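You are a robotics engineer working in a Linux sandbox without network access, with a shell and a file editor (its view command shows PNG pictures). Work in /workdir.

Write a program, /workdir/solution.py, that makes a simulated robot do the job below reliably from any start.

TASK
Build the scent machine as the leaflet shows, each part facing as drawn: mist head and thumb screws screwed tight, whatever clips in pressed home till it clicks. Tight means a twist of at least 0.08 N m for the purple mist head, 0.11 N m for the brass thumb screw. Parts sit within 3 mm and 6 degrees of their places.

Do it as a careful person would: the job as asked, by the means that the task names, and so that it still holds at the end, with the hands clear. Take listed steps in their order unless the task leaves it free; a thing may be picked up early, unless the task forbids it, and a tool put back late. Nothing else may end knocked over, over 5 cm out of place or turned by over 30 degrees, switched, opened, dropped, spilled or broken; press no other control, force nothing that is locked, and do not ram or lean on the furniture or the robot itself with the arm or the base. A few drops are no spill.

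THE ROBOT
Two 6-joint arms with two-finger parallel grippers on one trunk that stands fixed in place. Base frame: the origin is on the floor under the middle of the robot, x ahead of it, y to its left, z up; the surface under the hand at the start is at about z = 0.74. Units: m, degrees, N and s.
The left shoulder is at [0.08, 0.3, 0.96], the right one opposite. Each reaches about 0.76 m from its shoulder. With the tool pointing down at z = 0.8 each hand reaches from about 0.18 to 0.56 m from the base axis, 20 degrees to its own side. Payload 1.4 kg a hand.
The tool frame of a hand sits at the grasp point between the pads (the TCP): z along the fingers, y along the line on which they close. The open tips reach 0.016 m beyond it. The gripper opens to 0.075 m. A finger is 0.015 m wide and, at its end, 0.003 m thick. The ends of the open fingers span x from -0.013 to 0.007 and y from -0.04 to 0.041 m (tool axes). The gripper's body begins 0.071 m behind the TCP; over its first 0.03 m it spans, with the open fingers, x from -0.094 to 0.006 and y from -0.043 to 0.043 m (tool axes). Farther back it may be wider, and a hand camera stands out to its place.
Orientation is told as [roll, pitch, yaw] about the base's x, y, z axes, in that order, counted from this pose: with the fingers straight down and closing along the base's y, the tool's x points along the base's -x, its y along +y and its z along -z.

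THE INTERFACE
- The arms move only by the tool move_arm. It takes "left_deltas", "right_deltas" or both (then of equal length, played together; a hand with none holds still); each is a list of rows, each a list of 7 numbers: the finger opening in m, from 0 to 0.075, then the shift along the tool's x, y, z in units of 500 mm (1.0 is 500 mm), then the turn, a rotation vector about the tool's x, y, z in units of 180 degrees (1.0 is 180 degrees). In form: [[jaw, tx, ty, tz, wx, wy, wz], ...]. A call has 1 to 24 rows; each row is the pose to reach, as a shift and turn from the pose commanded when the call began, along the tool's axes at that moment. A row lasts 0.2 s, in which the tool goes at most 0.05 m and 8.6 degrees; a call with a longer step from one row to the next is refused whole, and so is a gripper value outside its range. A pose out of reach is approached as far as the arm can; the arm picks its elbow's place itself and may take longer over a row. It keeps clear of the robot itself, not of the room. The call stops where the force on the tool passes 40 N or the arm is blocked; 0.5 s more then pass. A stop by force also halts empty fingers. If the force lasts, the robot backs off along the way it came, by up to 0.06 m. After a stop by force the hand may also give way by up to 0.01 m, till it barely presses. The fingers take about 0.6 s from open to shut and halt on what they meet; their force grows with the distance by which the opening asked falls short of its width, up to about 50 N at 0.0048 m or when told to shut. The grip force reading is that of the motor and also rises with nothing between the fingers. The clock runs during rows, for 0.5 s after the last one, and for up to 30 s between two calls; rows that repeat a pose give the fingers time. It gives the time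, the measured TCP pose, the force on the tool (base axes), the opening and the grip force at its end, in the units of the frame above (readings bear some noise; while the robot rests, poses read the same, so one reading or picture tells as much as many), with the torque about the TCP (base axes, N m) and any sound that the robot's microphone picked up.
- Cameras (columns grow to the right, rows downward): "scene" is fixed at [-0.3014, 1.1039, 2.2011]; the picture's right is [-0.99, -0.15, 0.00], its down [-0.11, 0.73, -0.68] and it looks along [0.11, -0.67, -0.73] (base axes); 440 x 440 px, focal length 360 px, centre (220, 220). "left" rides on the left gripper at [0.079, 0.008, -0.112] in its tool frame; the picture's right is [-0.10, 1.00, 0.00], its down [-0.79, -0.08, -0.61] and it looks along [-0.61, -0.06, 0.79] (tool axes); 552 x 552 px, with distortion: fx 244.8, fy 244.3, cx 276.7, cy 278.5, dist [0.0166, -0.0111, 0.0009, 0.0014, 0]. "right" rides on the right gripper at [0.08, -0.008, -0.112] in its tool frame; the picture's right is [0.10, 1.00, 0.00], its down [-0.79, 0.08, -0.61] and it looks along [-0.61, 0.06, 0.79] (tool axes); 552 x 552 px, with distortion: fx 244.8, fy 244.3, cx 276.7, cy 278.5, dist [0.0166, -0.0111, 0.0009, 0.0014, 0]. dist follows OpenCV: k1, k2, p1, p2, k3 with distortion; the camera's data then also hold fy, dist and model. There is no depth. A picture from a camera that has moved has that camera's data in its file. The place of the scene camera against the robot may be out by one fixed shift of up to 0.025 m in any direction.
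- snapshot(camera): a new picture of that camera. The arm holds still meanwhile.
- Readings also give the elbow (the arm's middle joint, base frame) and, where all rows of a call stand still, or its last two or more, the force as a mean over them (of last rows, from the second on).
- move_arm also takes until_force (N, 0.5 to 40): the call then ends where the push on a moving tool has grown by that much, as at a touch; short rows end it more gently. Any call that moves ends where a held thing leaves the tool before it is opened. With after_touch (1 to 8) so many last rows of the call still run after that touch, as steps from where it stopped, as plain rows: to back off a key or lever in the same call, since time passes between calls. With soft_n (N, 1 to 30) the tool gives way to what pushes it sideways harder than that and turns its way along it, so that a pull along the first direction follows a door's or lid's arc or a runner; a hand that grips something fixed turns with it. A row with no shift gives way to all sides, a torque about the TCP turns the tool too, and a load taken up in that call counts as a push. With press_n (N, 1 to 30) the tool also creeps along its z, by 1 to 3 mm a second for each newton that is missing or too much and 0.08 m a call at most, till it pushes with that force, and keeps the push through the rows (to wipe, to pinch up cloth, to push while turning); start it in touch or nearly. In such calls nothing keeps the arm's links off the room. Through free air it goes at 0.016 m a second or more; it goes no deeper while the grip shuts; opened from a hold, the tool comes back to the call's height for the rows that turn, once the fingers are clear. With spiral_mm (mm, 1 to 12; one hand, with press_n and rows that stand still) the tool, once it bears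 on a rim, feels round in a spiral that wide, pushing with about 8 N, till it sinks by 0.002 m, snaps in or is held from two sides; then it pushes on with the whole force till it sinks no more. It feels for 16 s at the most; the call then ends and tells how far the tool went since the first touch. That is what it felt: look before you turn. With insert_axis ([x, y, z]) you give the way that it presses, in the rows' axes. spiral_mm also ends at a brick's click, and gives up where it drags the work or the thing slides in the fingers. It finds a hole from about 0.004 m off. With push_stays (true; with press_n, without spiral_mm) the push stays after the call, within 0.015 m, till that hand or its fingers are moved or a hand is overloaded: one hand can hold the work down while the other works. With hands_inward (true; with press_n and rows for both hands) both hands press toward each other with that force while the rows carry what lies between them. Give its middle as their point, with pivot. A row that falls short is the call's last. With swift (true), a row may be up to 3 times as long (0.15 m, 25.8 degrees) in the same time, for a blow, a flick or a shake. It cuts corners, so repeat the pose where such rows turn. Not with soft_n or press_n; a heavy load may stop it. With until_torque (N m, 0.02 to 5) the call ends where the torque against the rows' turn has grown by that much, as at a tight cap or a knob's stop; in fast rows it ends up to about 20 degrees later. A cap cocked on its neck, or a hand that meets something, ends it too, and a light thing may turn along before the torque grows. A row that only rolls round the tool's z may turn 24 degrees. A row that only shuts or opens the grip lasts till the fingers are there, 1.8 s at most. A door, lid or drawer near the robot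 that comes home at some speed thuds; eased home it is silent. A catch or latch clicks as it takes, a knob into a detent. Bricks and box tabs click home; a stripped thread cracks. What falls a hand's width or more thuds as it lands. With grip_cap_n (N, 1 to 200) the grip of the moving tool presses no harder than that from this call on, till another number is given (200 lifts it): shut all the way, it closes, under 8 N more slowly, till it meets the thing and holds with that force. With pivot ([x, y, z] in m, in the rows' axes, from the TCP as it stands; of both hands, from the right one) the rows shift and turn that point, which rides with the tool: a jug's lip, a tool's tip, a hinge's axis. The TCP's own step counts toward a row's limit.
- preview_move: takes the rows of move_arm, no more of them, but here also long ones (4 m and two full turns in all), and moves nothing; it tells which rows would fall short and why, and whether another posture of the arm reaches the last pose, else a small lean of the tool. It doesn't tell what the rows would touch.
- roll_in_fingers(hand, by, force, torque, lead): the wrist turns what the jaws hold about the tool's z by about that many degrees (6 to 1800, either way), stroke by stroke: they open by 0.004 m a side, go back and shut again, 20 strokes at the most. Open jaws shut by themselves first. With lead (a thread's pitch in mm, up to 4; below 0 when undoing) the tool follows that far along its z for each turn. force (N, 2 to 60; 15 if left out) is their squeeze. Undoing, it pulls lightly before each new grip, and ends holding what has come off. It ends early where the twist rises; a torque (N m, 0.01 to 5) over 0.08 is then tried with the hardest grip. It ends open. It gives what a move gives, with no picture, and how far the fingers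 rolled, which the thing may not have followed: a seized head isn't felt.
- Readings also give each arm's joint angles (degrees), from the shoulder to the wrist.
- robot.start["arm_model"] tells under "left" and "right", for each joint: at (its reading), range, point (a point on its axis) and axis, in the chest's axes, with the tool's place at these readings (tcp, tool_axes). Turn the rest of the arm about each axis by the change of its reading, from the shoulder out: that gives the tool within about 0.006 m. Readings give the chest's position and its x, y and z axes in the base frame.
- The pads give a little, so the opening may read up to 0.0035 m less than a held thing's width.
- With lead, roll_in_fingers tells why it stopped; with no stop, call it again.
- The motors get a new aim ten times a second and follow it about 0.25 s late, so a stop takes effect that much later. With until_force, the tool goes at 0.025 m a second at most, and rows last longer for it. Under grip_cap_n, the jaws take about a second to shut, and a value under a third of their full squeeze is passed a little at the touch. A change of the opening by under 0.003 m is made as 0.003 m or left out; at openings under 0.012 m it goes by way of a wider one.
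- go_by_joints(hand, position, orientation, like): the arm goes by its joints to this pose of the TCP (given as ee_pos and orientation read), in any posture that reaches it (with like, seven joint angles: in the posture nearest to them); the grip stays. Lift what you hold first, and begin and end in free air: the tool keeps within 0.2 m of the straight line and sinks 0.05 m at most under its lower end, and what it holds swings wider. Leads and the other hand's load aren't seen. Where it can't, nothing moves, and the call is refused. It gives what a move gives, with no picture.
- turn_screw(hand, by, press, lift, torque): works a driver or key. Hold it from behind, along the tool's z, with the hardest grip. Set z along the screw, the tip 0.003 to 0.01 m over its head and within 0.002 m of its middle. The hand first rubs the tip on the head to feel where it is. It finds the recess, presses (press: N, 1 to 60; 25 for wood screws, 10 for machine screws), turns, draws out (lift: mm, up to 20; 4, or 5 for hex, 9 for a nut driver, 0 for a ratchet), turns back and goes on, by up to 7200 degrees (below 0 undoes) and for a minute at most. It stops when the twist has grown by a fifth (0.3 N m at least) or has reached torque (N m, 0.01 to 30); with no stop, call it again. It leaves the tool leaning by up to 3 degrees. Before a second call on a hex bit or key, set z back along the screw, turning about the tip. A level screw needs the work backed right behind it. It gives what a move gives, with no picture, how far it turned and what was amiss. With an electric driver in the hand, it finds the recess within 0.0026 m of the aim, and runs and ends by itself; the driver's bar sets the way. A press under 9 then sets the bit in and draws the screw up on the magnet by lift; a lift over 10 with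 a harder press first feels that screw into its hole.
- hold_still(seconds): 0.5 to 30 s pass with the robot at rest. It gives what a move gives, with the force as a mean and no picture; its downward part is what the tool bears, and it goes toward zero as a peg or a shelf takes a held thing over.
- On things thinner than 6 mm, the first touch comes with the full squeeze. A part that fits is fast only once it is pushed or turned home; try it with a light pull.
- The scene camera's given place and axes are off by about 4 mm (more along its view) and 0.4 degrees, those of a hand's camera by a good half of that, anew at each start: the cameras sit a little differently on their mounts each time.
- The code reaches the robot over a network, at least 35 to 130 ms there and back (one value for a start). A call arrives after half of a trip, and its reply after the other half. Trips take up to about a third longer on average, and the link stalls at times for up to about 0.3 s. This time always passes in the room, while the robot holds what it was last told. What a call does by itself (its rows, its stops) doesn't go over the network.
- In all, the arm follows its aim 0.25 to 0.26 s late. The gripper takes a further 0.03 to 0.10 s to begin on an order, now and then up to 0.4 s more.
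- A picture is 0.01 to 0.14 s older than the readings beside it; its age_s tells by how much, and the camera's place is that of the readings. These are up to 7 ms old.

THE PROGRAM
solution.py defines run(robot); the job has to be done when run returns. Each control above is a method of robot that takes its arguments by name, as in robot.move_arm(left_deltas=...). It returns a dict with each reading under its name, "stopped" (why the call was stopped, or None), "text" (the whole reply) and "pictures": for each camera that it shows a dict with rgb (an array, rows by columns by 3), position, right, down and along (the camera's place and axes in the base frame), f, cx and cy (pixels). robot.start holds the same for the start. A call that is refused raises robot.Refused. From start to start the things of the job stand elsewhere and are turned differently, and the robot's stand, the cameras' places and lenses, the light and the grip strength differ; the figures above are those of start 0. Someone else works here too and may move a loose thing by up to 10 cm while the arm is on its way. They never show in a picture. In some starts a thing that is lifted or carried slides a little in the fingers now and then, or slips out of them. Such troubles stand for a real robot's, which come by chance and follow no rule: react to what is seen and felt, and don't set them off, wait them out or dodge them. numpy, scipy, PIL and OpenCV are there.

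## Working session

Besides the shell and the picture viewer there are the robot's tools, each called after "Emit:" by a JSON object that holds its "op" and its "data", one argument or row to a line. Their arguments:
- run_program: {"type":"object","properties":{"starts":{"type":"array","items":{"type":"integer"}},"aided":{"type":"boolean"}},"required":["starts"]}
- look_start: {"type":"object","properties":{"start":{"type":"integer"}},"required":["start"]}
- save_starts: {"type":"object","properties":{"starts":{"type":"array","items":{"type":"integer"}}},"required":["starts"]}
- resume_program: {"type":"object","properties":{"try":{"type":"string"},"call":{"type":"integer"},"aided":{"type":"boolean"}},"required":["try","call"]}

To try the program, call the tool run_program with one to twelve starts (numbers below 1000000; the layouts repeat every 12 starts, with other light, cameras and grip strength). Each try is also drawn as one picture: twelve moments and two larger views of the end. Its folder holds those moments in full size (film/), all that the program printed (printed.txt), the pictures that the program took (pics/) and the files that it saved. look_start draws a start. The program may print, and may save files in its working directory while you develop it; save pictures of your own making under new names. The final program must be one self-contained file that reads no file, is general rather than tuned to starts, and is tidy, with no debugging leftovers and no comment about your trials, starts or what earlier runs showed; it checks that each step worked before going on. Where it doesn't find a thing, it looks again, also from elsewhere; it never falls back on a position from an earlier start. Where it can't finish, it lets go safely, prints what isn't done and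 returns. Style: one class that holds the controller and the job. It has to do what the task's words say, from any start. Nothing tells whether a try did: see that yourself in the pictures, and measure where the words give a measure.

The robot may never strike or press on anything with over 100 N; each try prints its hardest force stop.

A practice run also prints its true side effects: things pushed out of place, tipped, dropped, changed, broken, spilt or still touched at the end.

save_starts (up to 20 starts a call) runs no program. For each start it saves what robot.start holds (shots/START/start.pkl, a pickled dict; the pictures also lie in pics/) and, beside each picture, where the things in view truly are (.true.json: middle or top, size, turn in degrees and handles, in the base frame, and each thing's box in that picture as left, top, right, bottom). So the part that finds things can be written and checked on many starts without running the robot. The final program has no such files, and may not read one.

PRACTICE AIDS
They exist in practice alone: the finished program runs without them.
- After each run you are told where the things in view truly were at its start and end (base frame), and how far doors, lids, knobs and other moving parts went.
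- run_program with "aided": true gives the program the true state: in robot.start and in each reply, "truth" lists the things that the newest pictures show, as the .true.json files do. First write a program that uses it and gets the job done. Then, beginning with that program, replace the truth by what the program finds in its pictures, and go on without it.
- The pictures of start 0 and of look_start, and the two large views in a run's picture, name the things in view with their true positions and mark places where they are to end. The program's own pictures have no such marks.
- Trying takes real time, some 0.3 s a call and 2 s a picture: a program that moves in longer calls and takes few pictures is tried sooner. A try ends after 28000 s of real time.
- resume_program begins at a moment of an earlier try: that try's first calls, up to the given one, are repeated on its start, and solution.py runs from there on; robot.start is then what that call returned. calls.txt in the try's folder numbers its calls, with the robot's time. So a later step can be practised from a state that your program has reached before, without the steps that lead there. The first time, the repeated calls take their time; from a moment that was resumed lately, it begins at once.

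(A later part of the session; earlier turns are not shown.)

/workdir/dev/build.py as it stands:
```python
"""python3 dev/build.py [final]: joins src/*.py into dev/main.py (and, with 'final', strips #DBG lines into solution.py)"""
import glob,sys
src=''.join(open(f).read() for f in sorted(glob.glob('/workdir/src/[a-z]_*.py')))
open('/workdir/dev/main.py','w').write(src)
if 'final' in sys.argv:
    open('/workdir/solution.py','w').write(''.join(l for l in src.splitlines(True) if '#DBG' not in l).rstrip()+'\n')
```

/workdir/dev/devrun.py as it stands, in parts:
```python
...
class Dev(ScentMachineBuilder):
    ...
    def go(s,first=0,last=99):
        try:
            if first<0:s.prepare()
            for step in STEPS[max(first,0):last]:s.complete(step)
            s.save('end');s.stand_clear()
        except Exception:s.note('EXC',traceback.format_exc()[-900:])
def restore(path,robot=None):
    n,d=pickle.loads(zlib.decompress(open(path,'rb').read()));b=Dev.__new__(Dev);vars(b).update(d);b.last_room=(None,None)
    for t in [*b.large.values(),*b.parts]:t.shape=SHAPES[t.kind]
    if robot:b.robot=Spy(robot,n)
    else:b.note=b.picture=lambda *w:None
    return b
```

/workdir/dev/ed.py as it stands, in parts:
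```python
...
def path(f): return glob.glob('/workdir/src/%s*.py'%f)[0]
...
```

```bash
cd /workdir; cat src/d_search.py src/b_shapes.py; cat dev/devrun.py
```

```text
TABLE_COLOUR = np.array([112.0, 138.0, 117.0])
# Each colour after white balance on the table: hue (None: neutral), its tolerance, ranges of saturation and value.
COLOURS = {
    None: (0, 0, 2, 2, 9, 9),
    "table": (131, 40, 0.11, 0.34, 0.2, 0.9),
    "grey": (None, 0, -1, 0.27, 0.15, 0.8),
    "white": (None, 0, -1, 0.2, 0.52, 9),
    "black": (None, 0, -1, 0.4, 0.001, 0.27),
    "blue": (222, 18, 0.5, 2, 0.15, 9),
    "red": (356, 11, 0.5, 2, 0.2, 9),
    "green": (138, 22, 0.42, 2, 0.12, 9),
    "gold": (70, 35, 0.4, 2, 0.2, 9),
    "yellow": (53, 6, 0.55, 2, 0.35, 9),
    "brass": (43, 9, 0.55, 2, 0.2, 9),
    "orange": (21, 9, 0.72, 2, 0.42, 9),
    "brown": (20, 12, 0.35, 2, 0.2, 0.55),
    "wood": (30, 14, 0.3, 9, 0.2, 9),
    "purple": (275, 20, 0.4, 2, 0.15, 9),
}
COLOUR_INDEX = {name: k for k, name in enumerate(COLOURS)}
CONFUSED = {"brass": ["brass", "yellow", "gold"], "brown": ["brown", "orange", "wood"]}
SURE, LIKELY, POSSIBLE = 1.0, 0.6, 0.45  # merits of a fit
INNER, OUTER = 64, 48  # template points within and just around an outline


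@lru_cache
def colour_table():
    """How well each RGB value, cut to 6 bits a channel, fits each colour."""
    rgb = (np.indices((64, 64, 64)).reshape(3, -1, 1).transpose(1, 2, 0) + 0.5) / 64
    h, s, v = cv2.cvtColor(rgb.astype("f4"), cv2.COLOR_RGB2HSV)[:, 0].T

    def ramp(x):
        return np.clip(x + 0.5, 0, 1)

    red, green, blue = rgb[:, 0].T
    neutral = ramp((0.1 - (green - (red + blue) / 2) / np.maximum(v, 0.3)) / 0.06)
    fits = []
    for name, (hue, wide, s0, s1, v0, v1) in COLOURS.items():
        soft = 0.9 if name in ("white", "black") else 0.35
        fits.append((neutral if hue is None else ramp((wide - np.abs((h - hue + 180) % 360 - 180)) / (wide / 2 + 1)))
                    * ramp((s - s0) / (0.04 + 0.2 * abs(s0))) * ramp((s1 - s) / (0.04 + 0.2 * s1))
                    * ramp(np.log(v / v0) / soft) * ramp(np.log(v1 / v) / soft))
    return np.stack(fits, 1).astype("f4")


def table_gain(rgb):
    """The channel gains that give the table its usual colour, or None where too little of it shows."""
    pixels = cv2.blur(rgb[:330], (5, 5))[::4, ::4].reshape(-1, 3) + 1.0
    tint = np.log(pixels[:, ::2] / pixels[:, 1:2]) - np.log(TABLE_COLOUR[::2] / TABLE_COLOUR[1])
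    fits = (np.abs(tint.mean(1)) < 0.1) & (np.abs(tint).max(1) < 0.22) & (pixels[:, 1] > 70)
    if fits.sum() < 1200:
        return None
    fits &= norm(tint - np.median(tint[fits], 0), axis=1) < 0.07
    return TABLE_COLOUR / np.median(pixels[fits], 0) if fits.sum() > 600 else None


def make_view(picture, gain, T):
    """An undistorted, white-balanced picture with the pose of its camera."""
    K = np.array([[picture["f"], 0, picture["cx"]], [0, picture["fy"], picture["cy"]], [0, 0, 1]])
    size = picture["rgb"].shape[1], int(0.635 * len(picture["rgb"]))  # the gripper's body fills the rest
    lens = cv2.initUndistortRectifyMap(K, np.array(picture["dist"]), None, K, size, cv2.CV_32FC2)[0]
    image = cv2.remap((picture["rgb"] * gain).astype("f4"), lens, None, cv2.INTER_CUBIC)
    image = cv2.GaussianBlur(image, (0, 0), 0.5)
    bits = np.clip(cv2.GaussianBlur(image, (0, 0), 0.5) / 4, 0, 63).astype("i4")
    free = np.zeros(size[::-1], "u1")
    free[6:-6, 6:-6] = 1
    return SimpleNamespace(image=(64 * image).astype("i2"), codes=bits[..., 0] << 12 | bits[..., 1] << 6 | bits[..., 2],
                           free=free, T=T, focal=K[[0, 1], [0, 1]], centre=K[:2, 2], screens=())


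def outline_mask(view, pieces, T, margin):
    """The pixels that some pieces cover, widened by a margin."""
    mask = np.zeros_like(view.free)
    for piece in pieces:
        corners = piece.corners.reshape(-1, 3)
        pixels, depth = project(view, apply(T, corners))
        if depth.min() < 15 < depth.max():
            pixels, depth = project(view, apply(T, np.linspace(corners[:, None], corners, 20).reshape(-1, 3)))
        if depth.max() > 15:
            cv2.fillConvexPoly(mask, cv2.convexHull(np.round(pixels[depth > 15]).astype("i4")), 1)
    return cv2.dilate(mask, np.ones((2 * margin + 1,) * 2))


def without(view, things, colours=COLOURS):
    """A copy of a view in which the pieces of these things that have these colours are blotted out."""
    free = view.free.copy()
    for thing in things:
        free[outline_mask(view, [p for p in thing.shape.pieces if p.colour in colours], thing.T, 2) > 0] = 0
    return SimpleNamespace(**dict(vars(view), free=free))


@lru_cache
def directions(count=160):
    """Unit vectors spread evenly over the sphere."""
    z, a = 1 - (2 * np.arange(count) + 1) / count, np.arange(count) * np.pi * (3 - 5 ** 0.5)
    return np.c_[np.sqrt(1 - z * z) * np.cos(a), np.sqrt(1 - z * z) * np.sin(a), z]


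def templates(shape):
    """For each viewing direction: points within the solid's outline and just around it, with their colours."""
    if shape.templates is None:
        colours = np.array([COLOUR_INDEX[p.colour] for p in shape.pieces])
        pitch, points, labels = 0.7 + shape.radius / 45, [], []
        for d in directions():
            axes = np.linalg.svd(d[None])[2][1:]
            flat = shape.corners @ axes.T
            a, b = np.meshgrid(*(np.arange(lo - 3 * pitch, hi + 3 * pitch, pitch)
                                 for lo, hi in zip(flat.min(0), flat.max(0))))
            origins = np.c_[a.ravel(), b.ravel()] @ axes + d * shape.radius
            run, piece = cast(shape, origins, -d + 0 * origins)
            hit = np.isfinite(run)
            gap, (row, column) = distance_transform_edt(~hit.reshape(a.shape), return_indices=True)
            nearest = (row * a.shape[1] + column).ravel()
            usable = colours[piece[nearest]] > 0
            usable |= ~usable.any()
            sets = np.flatnonzero(hit & usable), np.flatnonzero(~hit & (gap.ravel() < 2.9) & (usable | ~hit))
            k = np.concatenate([s[np.linspace(0, len(s) - 1, n).astype(int)] for s, n in zip(sets, (INNER, OUTER))])
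            points.append(origins[k] - d * run[nearest[k], None])
            labels.append(colours[piece[nearest[k]]])
        shape.templates = np.array(points), np.array(labels)
    return shape.templates


def main_colour(shape):
    return next(piece.colour for piece in shape.pieces if piece.colour not in (None, "grey"))


def colour_middle(shape):
    points, labels = templates(shape)
    return points[:, :INNER][labels[:, :INNER] == COLOUR_INDEX[main_colour(shape)]].mean(0)


def likeness(views, shape, T, others=None):
    """How well a solid at each pose explains the colours: 1 if they fill its outline and end there."""
    points, labels = templates(shape)
    total, weights = 0.0, 0.05
    for view in views:
        toward = np.einsum("nij,ni->nj", T[:, :3, :3], view.T[:3, 3] - T[:, :3, 3])
        k = (toward @ directions().T).argmax(1)
        world = apply(T, points[k])
        flat = pixel_index(view.free, project(view, world)[0])
        clear = view.free.take(flat)
        if others is not None:
            clear = in_sight(view, world.reshape(-1, 3), others).reshape(flat.shape)
        fits = colour_table().take(view.codes.take(flat) * len(COLOURS) + labels[k]) * clear
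        inner, outer = clear[:, :INNER].sum(1), clear[:, INNER:].sum(1)
        weight = inner / INNER * 200 / np.maximum(norm(toward, axis=1), 150)
        total += weight * (fits[:, :INNER].sum(1) / (inner + 2) - fits[:, INNER:].sum(1) / (outer + 2))
        weights += weight
    return total / weights


def climb(score, T, cov, rng, rounds=8, tries=40):
    """Improves each pose by random trials that narrow from round to round; gives poses and scores."""
    for scale in np.geomspace(1, 0.2, rounds):
        steps = rng.multivariate_normal(np.zeros(6), cov * scale ** 2, (len(T), tries))
        steps[:, 0] = 0
        scores = score(nudged(T[:, None], steps).reshape(-1, 4, 4)).reshape(len(T), tries)
        best = np.take_along_axis(steps, np.argsort(-scores)[:, :4, None], 1)
        T = nudged(T, np.average(best, 1, [4, 2, 1, 1]))
    return T, score(T)


def holes_side(views, T):
    """The turn about its length that brings the bridge's model at T to have its holes where the views show them."""
    turns, scores = about("x", [0, 90, 180, 270]), []
    spots = np.array([(x + dx, dy, -7) for x in (-17, 17, -7, 7) for dx in (-1.5, 1.5) for dy in (-1.5, 1.5)])
    for face in T @ turns:
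        dark, weights = 0.2 + 0.05 * face[2, 2], 1.0
        for view in views:
            pixels = project(view, apply(face, spots))[0]
            facing = -face[:3, 2] @ unit(view.T[:3, 3] - face[:3, 3])
            if facing > 0.25 and pick_pixels(view.free, pixels).all():
                ends, middle = pick_pixels(view.image[..., 0], pixels).reshape(2, -1).mean(1)
                dark, weights = dark + 20 * facing * (1 - ends / middle), weights + 20 * facing
        scores.append(dark / weights)
    return turns[np.argmax(scores)]


def neck_side(views, T):
    """The turn about its body that brings the bottle's model at T to have its neck where the views show it."""
    body, neck, _ = SHAPES["bottle"].pieces
    turns = at(z=-5) @ np.r_[about("x", [0, 90, 180, 270]), about("y", [90, 270])] @ at(z=5)
    points, scores = apply(T @ turns, skin([neck], 3)), 0.06 * (T @ turns)[:, 2, 2]
    for view in views:
        pixels = project(view, points)[0]
        beside = pick_pixels(view.free > outline_mask(view, [body], T, 1), pixels)
        scores += (beside * (colour_table()[pick_pixels(view.codes, pixels), COLOUR_INDEX["brown"]] - 0.5)).mean(1)
    return turns[scores.argmax()]


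def right_way_up(kind, views, T):
    """A part's pose, put right by its small features where its outline fits in several ways."""
    side = {"bridge": holes_side, "bottle": neck_side}.get(kind)
    return T @ side(views, T) if side else T


def signs_of(kind, view):
    """How much each pixel suggests a part: by its colour or, as the nozzle mirrors all around it, by a dark hole."""
    colour = main_colour(SHAPES[kind])
    fits = colour_table()[view.codes, COLOUR_INDEX[colour]]
    signs = cv2.blur(fits, (3, 3))
    if colour in ("white", "black"):
        signs -= cv2.medianBlur((255 * fits).astype("u1"), 61) / 255
    if kind == "nozzle":
        grey, lines = view.image.min(2).astype("f4") / 64, (np.ones((1, 13)), np.ones((13, 1)), np.eye(9), np.eye(9)[::-1])
        filled = np.min([cv2.morphologyEx(grey, cv2.MORPH_CLOSE, line.astype("u1")) for line in lines], 0)
        signs = 0.25 * signs + cv2.dilate(np.clip((filled - grey) / 50, 0, 1), np.ones((5, 5)))
    return signs


def calibrate(errors, sightings, mounts):
    """Fits the arms' errors and the landmarks' places to all sightings of landmarks; gives the errors."""
    marks = list({id(s.thing): s.thing for s in sightings}.values())
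    usual = np.r_[[2.0] * 6, [0.5] * 3, 4, 4, 6, [0.8] * 3, [0.15] * 3]
    stacks = []
    for k, hand in enumerate(SIDE):
        own = [s for s in sightings if s.hand == hand]
        if own:
            stacks.append((k, hand, np.array([s.q for s in own]), np.array([mounts[hand] @ s.seen for s in own]),
                           [[m is s.thing for m in marks].index(True) for s in own],
                           np.array([np.linalg.cholesky(inv(s.cov)).T for s in own])))

    def places(x):
        return at(*x[36:].reshape(-1, 3).T[:2]) @ about("z", x[38::3])

    def misfit(x):
        parts = [x[:36] / np.tile(usual, 2)]
        for k, hand, q, seen, index, weight in stacks:
            off = step_between(places(x)[index], true_pose(hand, x[18 * k:18 * k + 18], q) @ seen)
            off = np.einsum("nij,nj->ni", weight, off)
            parts.append((off / (1 + (off ** 2).sum(1, keepdims=True) / robust) ** 0.25).ravel())
        return np.concatenate(parts)

    robust = 25.0
    start = [[m.T[0, 3], m.T[1, 3], np.degrees(np.arctan2(m.T[1, 0], m.T[0, 0]))] for m in marks]
    x = least_squares(misfit, np.r_[errors["left"], errors["right"], np.ravel(start)], max_nfev=20).x
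    for mark, T in zip(marks, places(x)):
        mark.T = T
    return {"left": x[:18], "right": x[18:36]}


# ---------------------------------------------------------------- the kit and the gripper

DECK, TRAY_FLOOR = 16.0, 6.0
SCREW_POSTS = (-34, 48), (96, -48)


def chassis_pieces():
    pieces = [box(230, 135, 0, 3, "grey"), box(217, 122, 3, DECK, "grey"),
              pocket(patch(37, 37, DECK, "grey", 68, 25), 13), pocket(disc(28, DECK, "grey", -12, 18), 13),
              pocket(patch(41, 13, DECK, "grey", -8, -22), 13), pocket(patch(41, 9, DECK, "grey", -8, -46), 13),
              pocket(patch(51, 3.4, DECK, None, 66, -20), 8),
              cylinder(12, DECK, 73, "grey", 45, -47), cylinder(6, 73, 88, "grey", 45, -47),
              cylinder(12, DECK, 46, "grey", 22, 18), cylinder(6, 46, 53.3, "grey", 22, 18)]
    for x, y in SCREW_POSTS:
        pieces += [cylinder(13, DECK, 76, "grey", x, y), disc(5.3, 76, None, x, y)]
    for s in (-1, 1):
        pieces += [box(2.8, 97.5, DECK, 28.5, "black", -75 + 27.4 * s),
                   cylinder(8.5, DECK, 29.5, "black", -75, 53.5 * s), cylinder(6, 29.5, 37.6, "black", -75, 53.5 * s)]
        pieces += [box(5.7, width, DECK, 23.3, "black", -75 + 19 * s, y)
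                   for y, width in ((-47.4, 2.7), (-25.5, 9.8), (0, 9.8), (25.5, 9.8), (47.4, 2.7))]
    return pieces


def tray_pieces(fittings):
    pieces = [box(260, 280, 0, 6, "grey")]
    for s in (-1, 1):
        pieces += [box(260, 3.5, 6, 10, "grey", 0, 138.25 * s), box(3.5, 273, 6, 10, "grey", 128.25 * s)]
    if not fittings:
        return pieces + [box(66, 122, 6, 11, "grey", -83, -70)] + [
            pocket(patch(52.4, 10.3, 11, "grey", -83, y), 2) for y in (-115, -85, -55, -25)]
    for x, length, width, top, slot in ((-85, 56, 26, 18, (41.5, 13.5)), (0, 56, 22, 18, (41.5, 9.5)),
                                        (85, 64, 18, 17, (51.5, 3.9))):
        pieces += [box(length, width, 6, top, "grey", x, -100), pocket(patch(*slot, top, None, x, -100), 10)]
    return pieces + [box(80, 24, 6, 20, "grey", 50, -30), disc(6, 20, None, 24, -30), disc(6, 20, None, 76, -30),
                     box(26, 26, 6, 46, "grey", 0, 100), disc(7, 46, None, 0, 100)]


def cover_pieces():
    holes = [(6.3, x, y) for x, y in SCREW_POSTS] + [(8, 45, -47), (12.8, 68, 25)]
    return [box(224, 129, 0, 77, "white"), box(59, 14.7, 77, 96, "wood", -2, -5)] + [
        disc(d, 77, None, x, y) for d, x, y in holes]


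UPRIGHT = about("x", 90)  # stands flat pieces on edge, their upper faces toward -y
SHAPES = {
    "parts tray": solid(tray_pieces(False), 3),
    "fittings tray": solid(tray_pieces(True), 3),
    "chassis": solid(chassis_pieces(), 2),
    "cover": solid(cover_pieces(), 2),
    "leaflet": solid([prism(rectangle(-210, 210, -96.5, -93, 0), rectangle(-210, 210, 38, 41.5, 265), "white")], 4),
    "strap": solid([box(16, 120, -5, 5, "red")] + [cylinder(6.4, -5.1, 5.1, None, 0, y) for y in (-53.5, 53.5)]),
    "cell": solid(placed(about("y", 90), [cylinder(14.5, -25, 9, "blue"), cylinder(14.5, 9, 24.2, "white")])),
    "mist head": solid([cylinder(29.6, -23.7, 11.7, "purple"), cylinder(9.6, 11.7, 23.7, "purple"),
                        cylinder(19, -23.8, -23, None)]),
    "card": solid(placed(UPRIGHT, [box(50, 38, -1.2, 1.2, "green"), box(16, 12, 1.2, 6.8, "black", -10, 2),
                                   box(10, 10, 1.2, 6.8, "black", 12, 6)]
                         + [box(2.7, 7.5, -1.3, 1.3, "gold", x, -15) for x in range(-20, 21, 5)])),
    "bridge": solid([box(50, 14, -7, 7, "orange")] + [cylinder(7, -7.1, -6.3, None, x) for x in (-17, 17)]),
    "bottle": solid([box(35, 35, -22.5, 12.5, "brown"), cylinder(17.5, 12.5, 23, "brown"), disc(8.5, 23, "brown")]),
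    "filter": solid([box(40, 8, -20, 20, "yellow"), box(33, 8.2, -16.5, 16.5, "white")]),
    "screw": solid([cylinder(4.8, -12, 1, "brass"), cylinder(20, 1, 12, "brass")]),
    "fan": solid(placed(UPRIGHT, [box(40, 40, -6, 6, "black"), cylinder(14, -6.1, 6.1, "grey")])),
    "wheel": solid([cylinder(22, -7, 7, "black")]),
    "pump": solid([cylinder(27, -25, 0, "grey"), cylinder(27, 0, 17, "white"), cylinder(6, 17, 25, "white")]),
    "tube": solid([cylinder(5.6, -23.5, 15, "white"), cylinder(14, 15, 23.5, "white")]),
    "nozzle": solid([cylinder(22, -9.5, 1.5, None), cylinder(22, 1.5, 9.5, "white", top=10), disc(5, 9.5, "black")]),
}
# The ways in which each part can rest square on a flat top, the usual one first.
RESTING = {kind: about("x", [0, 90]) for kind in ("bottle", "pump", "nozzle", "filter", "fan", "wheel")} | {
    "strap": about("y", [0, 90]), "cell": about("y", [0, 90, 270]), "card": about("x", [90, 270, 0]),
    "bridge": about("x", [0]), "mist head": about("x", [90, 0, 180]), "screw": about("x", [0, 90, 180]),
    "tube": about("x", [0, 90, 180])}
COVER_TO_TRAY = at(y=-69)  # the kit comes with the cover on the back half of the parts tray
LANDMARKS = ("chassis", "parts tray", "fittings tray")
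HEAVY = "chassis", "cover"

# Sections through a finger, from the tip back: z, the span in x, and the span in y beyond half the opening.
FINGER = [(16, -4.5, 6.1, 0, 2.7), (5.6, -15.7, 5.7, 0.25, 5), (-8.4, -27.9, 4.9, 0.9, 8),
          (-28.4, -46.4, 5.2, 2.4, 16), (-50.4, -77.2, 4.9, 3.5, 25.4), (-58, -98, 5, 3.5, 28), (-72, -98, 5, 0, 28)]


def finger_pieces(jaw, sections=len(FINGER)):
    pieces = []
    for s in (-1, 1):
        rings = np.array([rectangle(x0, x1, *sorted((s * (jaw / 2 + y0), s * (jaw / 2 + y1))), z)
                          for z, x0, x1, y0, y1 in FINGER[:sections]])
        pieces += [prism(rings[0] - [0, 0, 0.9], rings[0], None)]
        pieces += [prism(back, front, None, rims=False) for front, back in zip(rings, rings[1:])]
    return pieces


HAND_BODY = [box(102, 88, -104, -70, None, -44), cylinder(70, -205, -104, None, -44),
             box(80, 30, -150, -122, None, 30), *placed(at(79, 0, -112) @ about("y", -37.7), [box(26, 44, -26, 2, None)])]
ONE_FINGER, BODY = solid(finger_pieces(0)[len(FINGER):], 20), solid(HAND_BODY, 20)
JAW_OPEN = 75.0


"""development wrapper: logs calls, records pictures, checkpoints"""
import os;os.environ['OMP_NUM_THREADS']='1';os.environ['OPENBLAS_NUM_THREADS']='1'
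import sys,pickle,time,traceback,shutil,zlib;sys.path.insert(0,'/workdir/dev')
import main
from main import *
cv2.setNumThreads(1);main.print=lambda *a:None
np.set_printoptions(precision=2,suppress=True,linewidth=200,legacy='1.25')
def fmt(w): return ' '.join('%.2f'%x if isinstance(x,float) else str(x) for x in w).replace('array','')
class Spy:
    def __init__(s,robot,n=0):s.r=robot;s.n=n;s.start=robot.start;s.Refused=robot.Refused;s.log=open('log.txt','a',buffering=1);s.t0=time.time();s.truth=None;s.seen={}
    def __getattr__(s,k):
        def f(**a):
            s.n+=1;r=getattr(s.r,k)(**a)
            if r.get('truth'):
                s.truth=r['truth']
                for t in s.truth:s.seen[t['name'],tuple(np.round(np.array(t['centre'])*100))]=t
            if k!='snapshot':
                h=a.get('hand') or ('left' if 'left_deltas' in a else 'right')
                extra=[l for l in r['text'].split('\n') if not l.startswith(('clock','left_','right_','chest')) and ('joints allow' not in l or 'reach' in l)]
                s.log.write('#%d t%.0f %s %s %s F%s w%.1f g%.0f %s\n'%(s.n,r['clock'],k,h[0],{x:(len(y) if 'deltas' in x else y) for x,y in a.items() if x not in('hand','insert_axis','position','orientation','like')},r[h+'_force'],r[h+'_gripper_width']*1e3,r[h+'_grip_force'],' | '.join(extra).replace('; the commanded pose is now the measured one','').replace('tool went since the first touch','went')))
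            return r
        return f
class Dev(ScentMachineBuilder):
    def note(s,*w):s.robot.log.write('  '+fmt(w)+'\n')
    def snap(s,hand):
        v=super().snap(hand);v.n=s.robot.n;s.note('snap #%d'%v.n,hand);return v
    def picture(s,view,part,T,label):
        import off
        r=min(max(part.shape.radius*1.4,35),130);os.makedirs('c',exist_ok=True)
        cv2.imwrite('c/%04d_%s.png'%(view.n,label),off.crop(view,T[:3,3],r,[(part.shape,T)],300,'%d %s %s'%(view.n,label,part.kind),s.others(part)))
    def true(s,*kinds):
        from truth import short
        L=[(short(t['name']),np.array(t['centre'])*1e3-[0,0,740],t['yaw'],t['tilt']) for t in s.robot.truth or []]
        C=[at(p[0],p[1],0)@about('z',y) for n,p,y,t in L if n=='chassis']
        for n,p,y,t in L:
            if n in kinds and (n!='cell' or p[2]>24 or len(kinds)>1):
                if C and n!='chassis' and norm(p[:2]-C[0][:2,3])<135:s.note('TRUE(ch)',n,apply(inv(C[0]),p[None])[0],'yaw %.0f tilt %.1f'%((y-step_between(np.eye(4),C[0])[5]+180)%360-180,t))
                elif n=='chassis' or not C:s.note('TRUE',n,p,'yaw %.0f tilt %.1f'%(y,t))
    def save(s,tag):
        d={k:v for k,v in vars(s).items() if k not in('robot','last_room','views') or k=='views' and tag=='stock'};d['reading']={k:v for k,v in s.reading.items() if k!='pictures'}
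        A=[*s.large.values(),*s.parts];d['truth']=getattr(s.robot,'seen',None)
        for t in A:t.shape=None
        open('ck_%s.pkl'%tag,'wb').write(zlib.compress(pickle.dumps((s.robot.n,d)),1))
        for t in A:t.shape=SHAPES[t.kind]
        s.note('CHECKPOINT',tag,'call',s.robot.n,'clock %.0f real %.0f cpu %.0f'%(s.reading['clock'],time.time()-s.robot.t0,time.process_time()))
    def complete(s,step):
        k=[x is step for x in STEPS].index(True);s.save('s%d'%k);s.note('STEP',k,step.kind);super().complete(step);s.note('DONE',k,step.kind)
    def go(s,first=0,last=99):
        try:
            if first<0:s.prepare()
            for step in STEPS[max(first,0):last]:s.complete(step)
            s.save('end');s.stand_clear()
        except Exception:s.note('EXC',traceback.format_exc()[-900:])
def restore(path,robot=None):
    n,d=pickle.loads(zlib.decompress(open(path,'rb').read()));b=Dev.__new__(Dev);vars(b).update(d);b.last_room=(None,None)
    for t in [*b.large.values(),*b.parts]:t.shape=SHAPES[t.kind]
    if robot:b.robot=Spy(robot,n)
    else:b.note=b.picture=lambda *w:None
    return b
```

```bash
cd /workdir; diff dev/src_041/m_class.py src/m_class.py; grep -h CHECKPOINT runs/041_start48/log.txt; grep -h CHECKPOINT runs/041_start51/log.txt; python3 dev/st.py 041 | cut -c1-220 | head -60; cat dev/st.py dev/ins.py | head -60
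```

```text
  CHECKPOINT stock call 93 clock 165 real 153 cpu 28
  CHECKPOINT s0 call 125 clock 262 real 335 cpu 79
  CHECKPOINT stock call 93 clock 170 real 175 cpu 33
  CHECKPOINT s0 call 130 clock 272 real 363 cpu 85
  CHECKPOINT s1 call 209 clock 399 real 475 cpu 90
  CHECKPOINT s2 call 352 clock 625 real 660 cpu 107
  CHECKPOINT s3 call 416 clock 719 real 736 cpu 112
  CHECKPOINT s4 call 514 clock 886 real 867 cpu 120
  CHECKPOINT s5 call 1103 clock 1887 real 1644 cpu 163
  CHECKPOINT s6 call 1143 clock 1959 real 1692 cpu 167
  CHECKPOINT s7 call 1181 clock 2021 real 1732 cpu 171
  CHECKPOINT s8 call 1280 clock 2189 real 1846 cpu 176
  CHECKPOINT s9 call 1423 clock 2444 real 2097 cpu 187
  CHECKPOINT s10 call 1466 clock 2497 real 2137 cpu 191
  CHECKPOINT s11 call 1504 clock 2566 real 2196 cpu 194
  CHECKPOINT s12 call 1543 clock 2624 real 2236 cpu 198
  CHECKPOINT s13 call 1627 clock 2778 real 2350 cpu 204
  CHECKPOINT s14 call 2142 clock 3801 real 3318 cpu 225
  CHECKPOINT s15 call 2314 clock 4116 real 3577 cpu 230
  CHECKPOINT s16 call 2471 clock 4415 real 3852 cpu 235
  CHECKPOINT s17 call 2510 clock 4470 real 3894 cpu 239
  CHECKPOINT end call 2542 clock 4537 real 3958 cpu 243
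== 041_start48 done [] []
 s0 #168  TROUBLE the cell cannot be put in as it is held
 s0 #220  TROUBLE the cell does not sit in its place
 s0 #242  TROUBLE the fingers shut to 0 mm on the cell
 s0 #265  TROUBLE the fingers shut to 0 mm on the cell
 s0 #288  TROUBLE the fingers shut to 0 mm on the cell
 s0 #310  TROUBLE the fingers shut to 0 mm on the cell
 s0 #332  TROUBLE the fingers shut to 0 mm on the cell
 s0 #354  TROUBLE the fingers shut to 5 mm on the cell
 s0 #376  TROUBLE the fingers shut to 21 mm on the cell
 s0 #396  TROUBLE the fingers shut to 22 mm on the cell
 s0 #396  EXC Traceback (most recent call last):
 s0 #396  File "/workdir/dev/devrun.py", line 51, in go
 s0 #396  File "/workdir/dev/devrun.py", line 47, in complete
 s0 #396  File "/workdir/dev/main.py", line 2231, in complete
== 041_start49 done ['0'] ['3']
 s2 #323  TROUBLE the cell does not sit in its place
 s4 #523  TROUBLE the left hand did not get through its move (None)
 s4 #530  TROUBLE the left hand did not get through its move (None)
 s4 #534  TROUBLE the left hand did not get through its move (None)
 s4 #538  TROUBLE the left hand did not get through its move (None)
 s4 #542  TROUBLE the left hand did not get through its move (None)
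 s4 #546  TROUBLE the left hand did not get through its move (None)
 s4 #550  TROUBLE the left hand did not get through its move (None)
 s4 #554  TROUBLE the left hand did not get through its move (None)
 s4 #743  TROUBLE the card does not go in
 s4 #892  TROUBLE the left hand did not get through its move (None)
 s4 #892  EXC Traceback (most recent call last):
 s4 #892  File "/workdir/dev/devrun.py", line 51, in go
 s4 #892  File "/workdir/dev/devrun.py", line 47, in complete
 s4 #892  File "/workdir/dev/main.py", line 2231, in complete
== 041_start50 done ['0'] ['9']
 s #131  TROUBLE the left hand did not get through its move (None)
 s4 #413  TROUBLE the card cannot be put in as it is held
 s4 #594  TROUBLE the card does not go in
 s9 #870  TROUBLE the pump cannot be put in as it is held
 s9 #886  TROUBLE the pump is not where it was
 s10 #938  TROUBLE there is no way to take the tube
 s10 #942  TROUBLE there is no way to take the tube
 s10 #946  TROUBLE there is no way to take the tube
 s10 #950  TROUBLE there is no way to take the tube
 s10 #954  TROUBLE there is no way to take the tube
 s10 #958  TROUBLE there is no way to take the tube
 s10 #962  TROUBLE there is no way to take the tube
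 s10 #966  TROUBLE there is no way to take the tube
 s10 #970  TROUBLE there is no way to take the tube
 s10 #974  TROUBLE there is no way to take the tube
 s10 #974  EXC Traceback (most recent call last):
 s10 #974  File "/workdir/dev/devrun.py", line 51, in go
 s10 #974  File "/workdir/dev/devrun.py", line 47, in complete
 s10 #974  File "/workdir/dev/main.py", line 2231, in complete
== 041_start51 done ['0'] ['17']
 s1 #251  TROUBLE the cell cannot be put in as it is held
 s1 #300  TROUBLE the cell does not sit in its place
 s3 #457  TROUBLE the cell cannot be put in as it is held
 s4 #553  TROUBLE the card cannot be put in as it is held
 s4 #683  TROUBLE the card does not go in
 s4 #704  TROUBLE the fingers shut to 0 mm on the card
 s4 #720  TROUBLE the card has to be taken in another way
 s4 #793  TROUBLE the card cannot be put in as it is held
"""st.py run [regex] : per start, the lines that matter"""
import sys,glob,re
pat=sys.argv[2] if len(sys.argv)>2 else 'TROUBLE|EXC|Error|File|CHECKPOINT end'
for d in sorted(glob.glob('/workdir/runs/%s_*'%sys.argv[1])):
    try:L=[l.rstrip() for l in open(d+'/log.txt')]
    except OSError:continue
    done=[l.split()[1] for l in L if l.startswith('  DONE')];print('==',d.split('/')[-1],'done',done[:1],done[-1:]);n='';step=''
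    for l in L:
        m=re.match(r'#(\d+)|  snap #(\d+)',l)
        if m:n=m.group(1) or m.group(2)
        if l.startswith('  STEP'):step=l.split()[1]
        if re.search(pat,l):print(' s%s #%s'%(step,n),re.sub(r' +',' ',re.sub(r"'?(left|right)_deltas'?: ",'n',l).replace("'",'').replace('move_arm ',''))[:230])
"""ins.py run [kinds]: each insertion attempt in one line"""
import sys,glob,re
K=sys.argv[2].split(',') if len(sys.argv)>2 else None
out=[]
for d in sorted(glob.glob('/workdir/runs/%s_*'%sys.argv[1])):
    L=[l.rstrip() for l in open(d+'/log.txt')];cur=None;n=0;kind=''
    for i,l in enumerate(L):
        m=re.match(r'#(\d+)',l)
        if m:n=m.group(1)
        if l.startswith('  STEP'):kind=l.split(None,2)[2];cur=None
        if l.startswith('  TRUE(ch)') and 'settled' in ''.join(L[i-5:i]) and 'is_in' not in ''.join(L[i-4:i]):
            if cur is None or cur['n']!=n:cur=dict(n=n,t=[],ev=[],k=kind,d=d[-2:]);out.append(cur)
            cur['t'].append(re.sub(r' +',' ',l.split(kind)[-1]))
        elif cur is not None:
            if l.startswith('  lift'):cur['ev'].append('%.1f,%.1f,%.1f'%tuple(map(float,re.findall(r'-?\d+\.?\d*',l))))
            if 'spiral' in l:cur['ev'].append('SP')
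            if 'heard' in l:cur['ev'].append('CLICK')
            if l.startswith('  is_in') or l.startswith('  TROUBLE') or l.startswith('  register'):cur=None
for c in sorted(out,key=lambda c:c['k']):
    if not K or c['k'] in K:print(c['d'],c['k'],'#'+c['n'],c['t'][-1],'|',' '.join(c['ev']))
```

```bash
cd /workdir; python3 dev/build.py; cat > solution.py <<'E'
import sys;sys.path.insert(0,'/workdir/dev')
from devrun import *
def run(robot):
    restore('/workdir/runs/041_start51/ck_s0.pkl',robot).go(0,10)
E
```

```text
(no output)
```

Emit:
{"op": "resume_program", "data": {
  "try": "041_start51",
  "call": 130,
  "aided": true
}}

```text
start 51: the program ran to its end; ended at 1628 s after 873 calls; force stops 0; side effects: none; picture: runs/045_start51/film.png
truly, at the start (base frame, m): scent machine chassis middle [0.537, -0.105, 0.784], turned 160.0 degrees; black fan middle [0.662, -0.35, 0.746], turned -56.0 degrees; yellow air filter middle [0.396, -0.413, 0.768], turned -89.0 degrees; air pump middle [0.661, -0.455, 0.765], turned 24.0 degrees; square oil bottle middle [0.562, -0.358, 0.769], turned 97.0 degrees; white suction tube middle [0.378, -0.536, 0.769], turned 54.0 degrees; white cover middle [0.572, 0.185, 0.794], turned -90.0 degrees; blue cell middle [0.447, 0.219, 0.753], turned 13.0 degrees; blue cell middle [0.381, 0.219, 0.756], turned 96.0 degrees; blue cell middle [0.398, 0.351, 0.747], turned 167.0 degrees; blue cell middle [0.478, 0.268, 0.756], turned -90.0 degrees; red cell strap middle [0.467, 0.13, 0.751], turned 0.0 degrees; green circuit card middle [0.496, -0.32, 0.75], turned 71.0 degrees; purple mist head middle [0.517, -0.433, 0.761], turned -5.0 degrees; brass thumb screw middle [0.368, -0.355, 0.758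], turned -166.0 degrees; brass thumb screw middle [0.443, -0.372, 0.758], turned 112.0 degrees
truly, at the end (base frame, m): scent machine chassis middle [0.392, -0.105, 0.784], turned -90.0 degrees; black fan middle [0.37, -0.096, 0.764], turned 59.0 degrees; yellow air filter middle [0.346, -0.097, 0.764], turned -91.0 degrees; air pump middle [0.41, -0.093, 0.769], turned 26.0 degrees; square oil bottle middle [0.416, -0.173, 0.767], turned 90.0 degrees; white suction tube middle [0.378, -0.537, 0.769], turned 54.0 degrees; white cover middle [0.572, 0.185, 0.794], turned -90.0 degrees; blue cell middle [0.379, -0.03, 0.763], turned -90.0 degrees; blue cell middle [0.354, -0.029, 0.763], turned -90.0 degrees; blue cell middle [0.405, -0.03, 0.763], turned -90.0 degrees; blue cell middle [0.43, -0.03, 0.763], turned -90.0 degrees; red cell strap middle [0.392, -0.03, 0.776], turned 90.0 degrees; green circuit card middle [0.367, -0.17, 0.766], turned -90.0 degrees; orange air bridge middle [0.578, -0.503, 0.753], turned 87.0 degrees; purple mist head middle [0.517, -0.434, 0.761], turned -6.0 degrees; brass thumb screw middle [0.369, -0.356, 0.758], turned -166.0 degrees
```

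```bash
cd /workdir; python3 dev/st.py 045 'TROUBLE|EXC|Error|File|CHECKPOINT|plan ' | cut -c1-200; python3 dev/ins.py 045
```

```text
== 045_start51 done ['0'] ['9']
 s #  CHECKPOINT s0 call 130 clock 272 real 0 cpu 0
 s0 #136  plan cell 6.43 left [] 14.50 [12.5 0. 13. ] tilts 9.35 0.00 z 27.20 [6.4, 20.4, inf, 26.4]
 s0 #172  TROUBLE the cell does not sit in its place
 s0 #196  CHECKPOINT s1 call 196 clock 372 real 58 cpu 6
 s1 #200  plan cell 15.74 bold left 1 49.50 [ -0. -13.06 0.78] tilts 30.07 80.00 z 23.20 [inf, 25.2, inf, inf, 15.7]
 s1 #265  CHECKPOINT s2 call 265 clock 477 real 129 cpu 12
 s2 #270  plan cell 5.35 left [] 14.50 [ -5.86 0. -11.7 ] tilts 20.34 20.00 z 23.20 [5.3, 23.7, inf, inf]
 s2 #374  CHECKPOINT s3 call 374 clock 628 real 232 cpu 18
 s3 #378  plan cell 6.30 left 1 49.50 [ -0. -10.85 2.35] tilts 0.65 70.00 z 23.20 [inf, 20.4, inf, inf, 6.3]
 s3 #430  CHECKPOINT s4 call 430 clock 718 real 296 cpu 22
 s4 #434  plan card 20.91 bold right None 38 [-18.35 10.85 -0. ] tilts 4.87 90.00 z 27.00 [inf, inf, inf, 20.9, inf]
 s4 #444  TROUBLE the card has to be taken in another way
 s4 #462  plan card 8.73 bold right 2 38 [-6.8 8.78 -0. ] tilts 15.10 90.00 z 27.00 [inf, inf, inf, 20.9, 8.7]
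 s4 #551  TROUBLE the card is not in the fingers as it should be
 s4 #563  TROUBLE the right hand did not get through its move (stopped in row 2 (right hand): the held thing left the tool; the commanded pose is now the measured one)
 s4 #571  plan card 25.15 bold right None 38 [ 3.73 12.54 -0. ] tilts 12.09 90.00 z 27.00 [inf, inf, inf, 25.1, inf]
 s4 #581  TROUBLE the card has to be taken in another way
 s4 #599  plan card 15.30 bold right 2 50 [ 0. 13.06 12.78] tilts 10.26 80.00 z 27.00 [inf, inf, inf, 24.8, 15.3]
 s4 #609  TROUBLE the right hand did not get through its move (stopped in row 1 (right hand): the held thing left the tool; the commanded pose is now the measured one)
 s4 #617  plan card 16.74 bold right 2 50 [ 0. 13. 10.5] tilts 1.33 90.00 z 27.00 [inf, inf, inf, 25.1, 16.7]
 s4 #627  TROUBLE the fingers shut to 0 mm on the card
 s4 #635  plan card 14.01 bold right 2 38 [ 3.73 -12.54 0. ] tilts 10.62 90.00 z 27.00 [inf, inf, inf, 25.8, 14.0]
 s4 #747  CHECKPOINT s5 call 747 clock 1257 real 670 cpu 62
 s5 #752  plan strap 4.12 left [] 16 [ -0. -26.5 14. ] tilts 13.18 0.00 z 35.50 [4.1, 23.3, inf, inf]
 s5 #813  CHECKPOINT s6 call 813 clock 1359 real 746 cpu 68
 s6 #818  plan filter 0.00 right [] 8 [-1.5 0. 15. ] tilts 0.29 0.00 z 24.00 [inf, inf, 0.0, 20.0]
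 s6 #854  CHECKPOINT s7 call 854 clock 1420 real 786 cpu 72
 s7 #858  plan fan 10.71 bold right 1 40 [-0. -7.21 -1.08] tilts 48.95 40.00 z 24.00 [inf, inf, inf, 26.2, 10.7]
 s7 #921  CHECKPOINT s8 call 921 clock 1517 real 857 cpu 77
 s8 #926  plan bottle 0.56 right [] 35.00 [ 1.5 0. 14. ] tilts 1.81 0.00 z 27.00 [inf, inf, 0.6, 20.0]
 s8 #965  CHECKPOINT s9 call 965 clock 1577 real 900 cpu 81
 s9 #969  plan pump 3.35 right [] 27 [ 8.22 0. 15.46] tilts 39.53 40.00 z 29.00 [inf, inf, 3.4, 21.1]
 s9 #1001  CHECKPOINT end call 1001 clock 1623 real 932 cpu 85
51 bottle #952  [69. 23. 48.] yaw -180 tilt 1.0 | 1.4,0.3,-3.7
51 card #526  [ 66. -21. 30.] yaw 0 tilt 12.0 | 1.4,0.1,12.8 3.1,0.4,9.4 17.0,5.1,7.4 29.9,6.2,-11.9
51 card #698  [ 67. -23. 37.] yaw 0 tilt 1.0 | 2.9,0.6,12.0 3.9,0.8,9.2 2.0,4.1,9.1 0.9,3.7,10.0
51 card #723  [ 65. -25. 38.] yaw 0 tilt 1.0 | 1.4,0.5,9.3 1.6,0.6,8.7 0.1,1.3,3.7 CLICK
51 cell #161  [-77.34 -38.36 38. ] yaw 0 tilt 14.0 | -0.3,-0.0,5.2
51 cell #242  [-73.69 38.72 42. ] yaw -1 tilt 130.0 | 0.7,0.2,4.6
51 cell #293  [-74.61 -12.61 41. ] yaw 0 tilt 7.0 | 2.4,-0.5,14.0 2.4,-1.9,13.0 1.0,3.3,6.3 -0.8,0.9,2.2
51 cell #324  [-74.61 -12.61 42. ] yaw 0 tilt 10.0 | -1.7,-2.2,1.0 -2.9,-3.0,0.6
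51 cell #350  [-75. -14. 41.] yaw 0 tilt 11.0 | -1.1,-1.3,3.1
51 cell #417  [-76. 12. 41.] yaw 0 tilt 80.0 | 1.2,0.0,4.0 CLICK
51 fan #908  [-10. -24. 43.] yaw -180 tilt 91.0 | 0.8,-0.3,-1.5
51 filter #841  [ -9. -46. 40.] yaw -1 tilt 1.0 | 0.7,-0.1,0.9
51 pump #988  [-12. 13. 46.] yaw 116 tilt 1.0 | 3.2,0.6,-0.5
51 strap #778  [-74. -1. 51.] yaw -180 tilt 3.0 | 1.5,-1.3,6.0 SP 1.5,-1.8,4.1 1.5,-0.7,6.3
51 strap #800  [-77. -1. 47.] yaw -180 tilt 0.0 | -0.5,0.7,-0.3 CLICK
```

```bash
cd /workdir; cat dev/lg.py; python3 dev/lg.py 045_start51 430 566 'snap #|anchor|settled|move_arm . \{.(left|right)_deltas.: [0-9]+\} F[^|]*g[0-9]+ $' | cut -c1-200 | head -150
```

```text
"""lg.py run lo hi [regex to skip] : log lines of calls lo..hi, plain moves left out; tiles the crops of that span"""
import sys,glob,re,cv2,numpy as np
d=sorted(glob.glob('/workdir/runs/%s*'%sys.argv[1]))[-1];lo,hi=int(sys.argv[2]),int(sys.argv[3]);n=0
skip=sys.argv[4] if len(sys.argv)>4 else '^$'
for l in open(d+'/log.txt'):
    l=l.rstrip();m=re.match(r'#(\d+)|  snap #(\d+)',l)
    if m:n=int(m.group(1) or m.group(2))
    if not lo<=n<=hi or l.startswith('  snap') or re.search(skip,l):continue
    if re.match(r"#\d+ t\d+ (move_arm . \{'\w+': \d+\}|go_to.*|go_by_joints . \{\}) F\[[^]]*\] w[-\d.]+ g[-\d]+ *$",l):continue
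    l=re.sub(r"'?(left|right)_deltas'?: ",'n',l).replace("'",'').replace('move_arm ','').replace('stopped in row','row').replace('it sank and bears again, or is held from two sides','SANK')
    l=re.sub(r'(\d\.\d)\d+(?=[ \]])',r'\1',l) if '[' in l and not l.startswith('#') and not re.match(r'  (held|before|is_in|register|examine)',l) else l
    print(('' if l.startswith('#') else '%d'%n)+re.sub(r' +',' ',l)[:200])
F=[f for f in sorted(glob.glob(d+'/c/*.png')) if lo<=int(f.split('/')[-1][:4])<=hi][:18]
if F:
    ims=[cv2.imread(f) for f in F];c=min(len(ims),6)
    while len(ims)%c:ims.append(ims[0]*0)
    cv2.imwrite('/workdir/pics/m.png',np.vstack([np.hstack(ims[i:i+c]) for i in range(0,len(ims),c)]))
430 register 3 0.77 1634.42 [ 0.88 1.07 -0.47 0.49 0.2 0.13]
430 is_in cell 1.25 0.90 [ 0.13 0.12 -0.11 0.8 -0.03 0.03]
430 DONE 3 cell
430 CHECKPOINT s4 call 430 clock 718 real 296 cpu 22
430 STEP 4 card
434 examine card [(1.31, 0.83, ([-1.34, 2.3 , -0.68, -0.27, -0.74, 0.26])), (1.25, 0.83, ([-1.36, 2.33, -0.69, -0.26, -0.73, 0.26]))]
434 plan card 20.9 bold right None 38 [-18.3 10.8 -0. ] tilts 4.8 90.0 z 27.0 [inf, inf, inf, 20.9, inf]
437 before card 1.20 0.93 [-0.81 -2.18 -0.47 -0.39 0.67 -1.24]
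#442 t745 r {n2, grip_cap_n: 45} F[-1.1, 0.1, 0.6] w36.7 g45
444 held card 1.08 0.94 [ 0.89 0.31 -2.13 0.1 0.04 -0.02]
444 TROUBLE the card has to be taken in another way
447 put down 3.6 [ 570. -192. 8.7]
462 examine card [(1.33, 0.85, ([-0.27, -1.89, -2.12, 11.37, 7.32, 0.01])), (1.32, 0.9, ([-0.04, -2.32, -1.55, 13.05, 7.54, 0.55]))]
462 plan card 8.7 bold right 2 38 [-6.8 8.7 -0. ] tilts 15.1 90.0 z 27.0 [inf, inf, inf, 20.9, 8.7]
464 before card 1.39 0.94 [ 1.82 -0.24 -1.35 -0.28 0.17 -0.46]
#468 t794 r {n2, grip_cap_n: 45} F[0.4, 0.7, 2.6] w36.4 g45
470 held card 0.76 0.56 [-1.24 -0.11 0.87 0.37 -2.26 -0.32]
470 handover 1.3 [520. 50. 190.] [0.3 0.9 0. ] [ 0.1 -0.9 -0.3] 50
475 held card 0.75 0.61 [-1.65 -0.15 1.06 0.92 -3.13 -0.66]
477 before card 0.94 0.63 [-5.77 -5.28 0.7 -3.27 -0.42 -0.19]
#482 t820 l {n2, grip_cap_n: 45} F[0.5, -0.1, -0.4] w49.0 g40
487 held card 0.91 0.68 [-0.74 -0.11 1.36 0.19 -4.84 -0.18]
487 handover 1.5 [460. 0. 150.] [ 0.6 -0.7 -0.2] [ 0.3 0.9 -0.1] 50
492 held card 1.08 0.70 [-0.59 -0.08 1.15 0.01 -5.61 -0.26]
494 before card 0.88 0.64 [-3.84 -3.94 0.11 -0.66 -1.63 -1.51]
#499 t852 r {n2, grip_cap_n: 45} F[-1.0, 0.2, -0.2] w48.6 g40
507 held card 0.63 0.33 [-1.35 0.08 1.89 -0.31 -2.3 0.42] slid 0.81 [ 0.69 0.14 0.43 -0.34 -5.07 0.41]
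510 register 5 0.89 1541.05 [-0.62 -1.48 -0.82 0.33 0.06 0.01]
510 held card 0.82 0.45 [-0.4 -0.04 0.56 -0.03 -1.12 -0.09]
512 register 1 0.84 1606.45 [ 1.45 -1.29 -0.12 -0.02 0.08 -0.27]
512 held card 0.82 0.45 [-0.49 -0.03 0.69 -0. -1.07 0.04]
518 register 1 0.87 1577.69 [-1.59 1.02 0.02 -0.07 0.09 0.07]
521 held card 0.78 0.42 [ 0.37 -0.05 0.24 0.01 0.64 -0.05] slid 0.79 [ 0.12 -0.05 0.85 0.12 1.13 0.15]
526 TRUE(ch) card [ 66. -21. 30.] yaw 0 tilt 12.0
528 lift [ 1.3 0.0 12.8]
528 lift [3.1 0.3 9.3]
535 dip 1 [ 1.6 2.9 12.8 6.7 -0.0 -0.2 ]
537 slid [ 4.8 3.8 12.4 6.4 -0.4 0.2]
538 slid [ 4.5 0.1 12.7 8.1 -0.5 -0.2]
539 slid [10.7 3.9 11.4 2.1 -2.2 -0.1]
542 lift [16.9 5.1 7.4]
543 bear 13 [ 12.1 -0.2 -19.3 -0.2 -2.7 -0.0]
544 lift [ 29.9 6.2 -11.8]
546 register 4 0.83 1805.63 [ 1.64 0.01 0.23 0.09 -0.23 0.15]
546 held card 0.40 0.31 [ 0.97 0.08 -0.46 -0.07 3.29 -0.33]
548 register 1 0.83 1600.13 [-1.8 -0.16 -0.01 -0.11 0.15 -0.02]
551 held card 0.38 0.31 [ 1.56 0.21 -1.11 -0.38 3.45 -0.22] slid 0.40 [ 0.34 0.35 -2.05 -0.78 -2.28 -0.95]
551 TROUBLE the card is not in the fingers as it should be
554 put down 5.4 [ 510. -316. 25.]
#563 t945 r {n2} F[-5.7, -0.3, 0.7] w13.0 g36 row 2 (right hand): the held thing left the tool
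563 behind (7.201165897049735, 0.3406500353076889) [ -0.1 59.4 65.8 60.0 90.1 -45.1] [-0.1 0.3 0.9 -1.5 -0.0 -0.0]
563 TROUBLE the right hand did not get through its move (row 2 (right hand): the held thing left the tool; the commanded pose is now the measured one)
```

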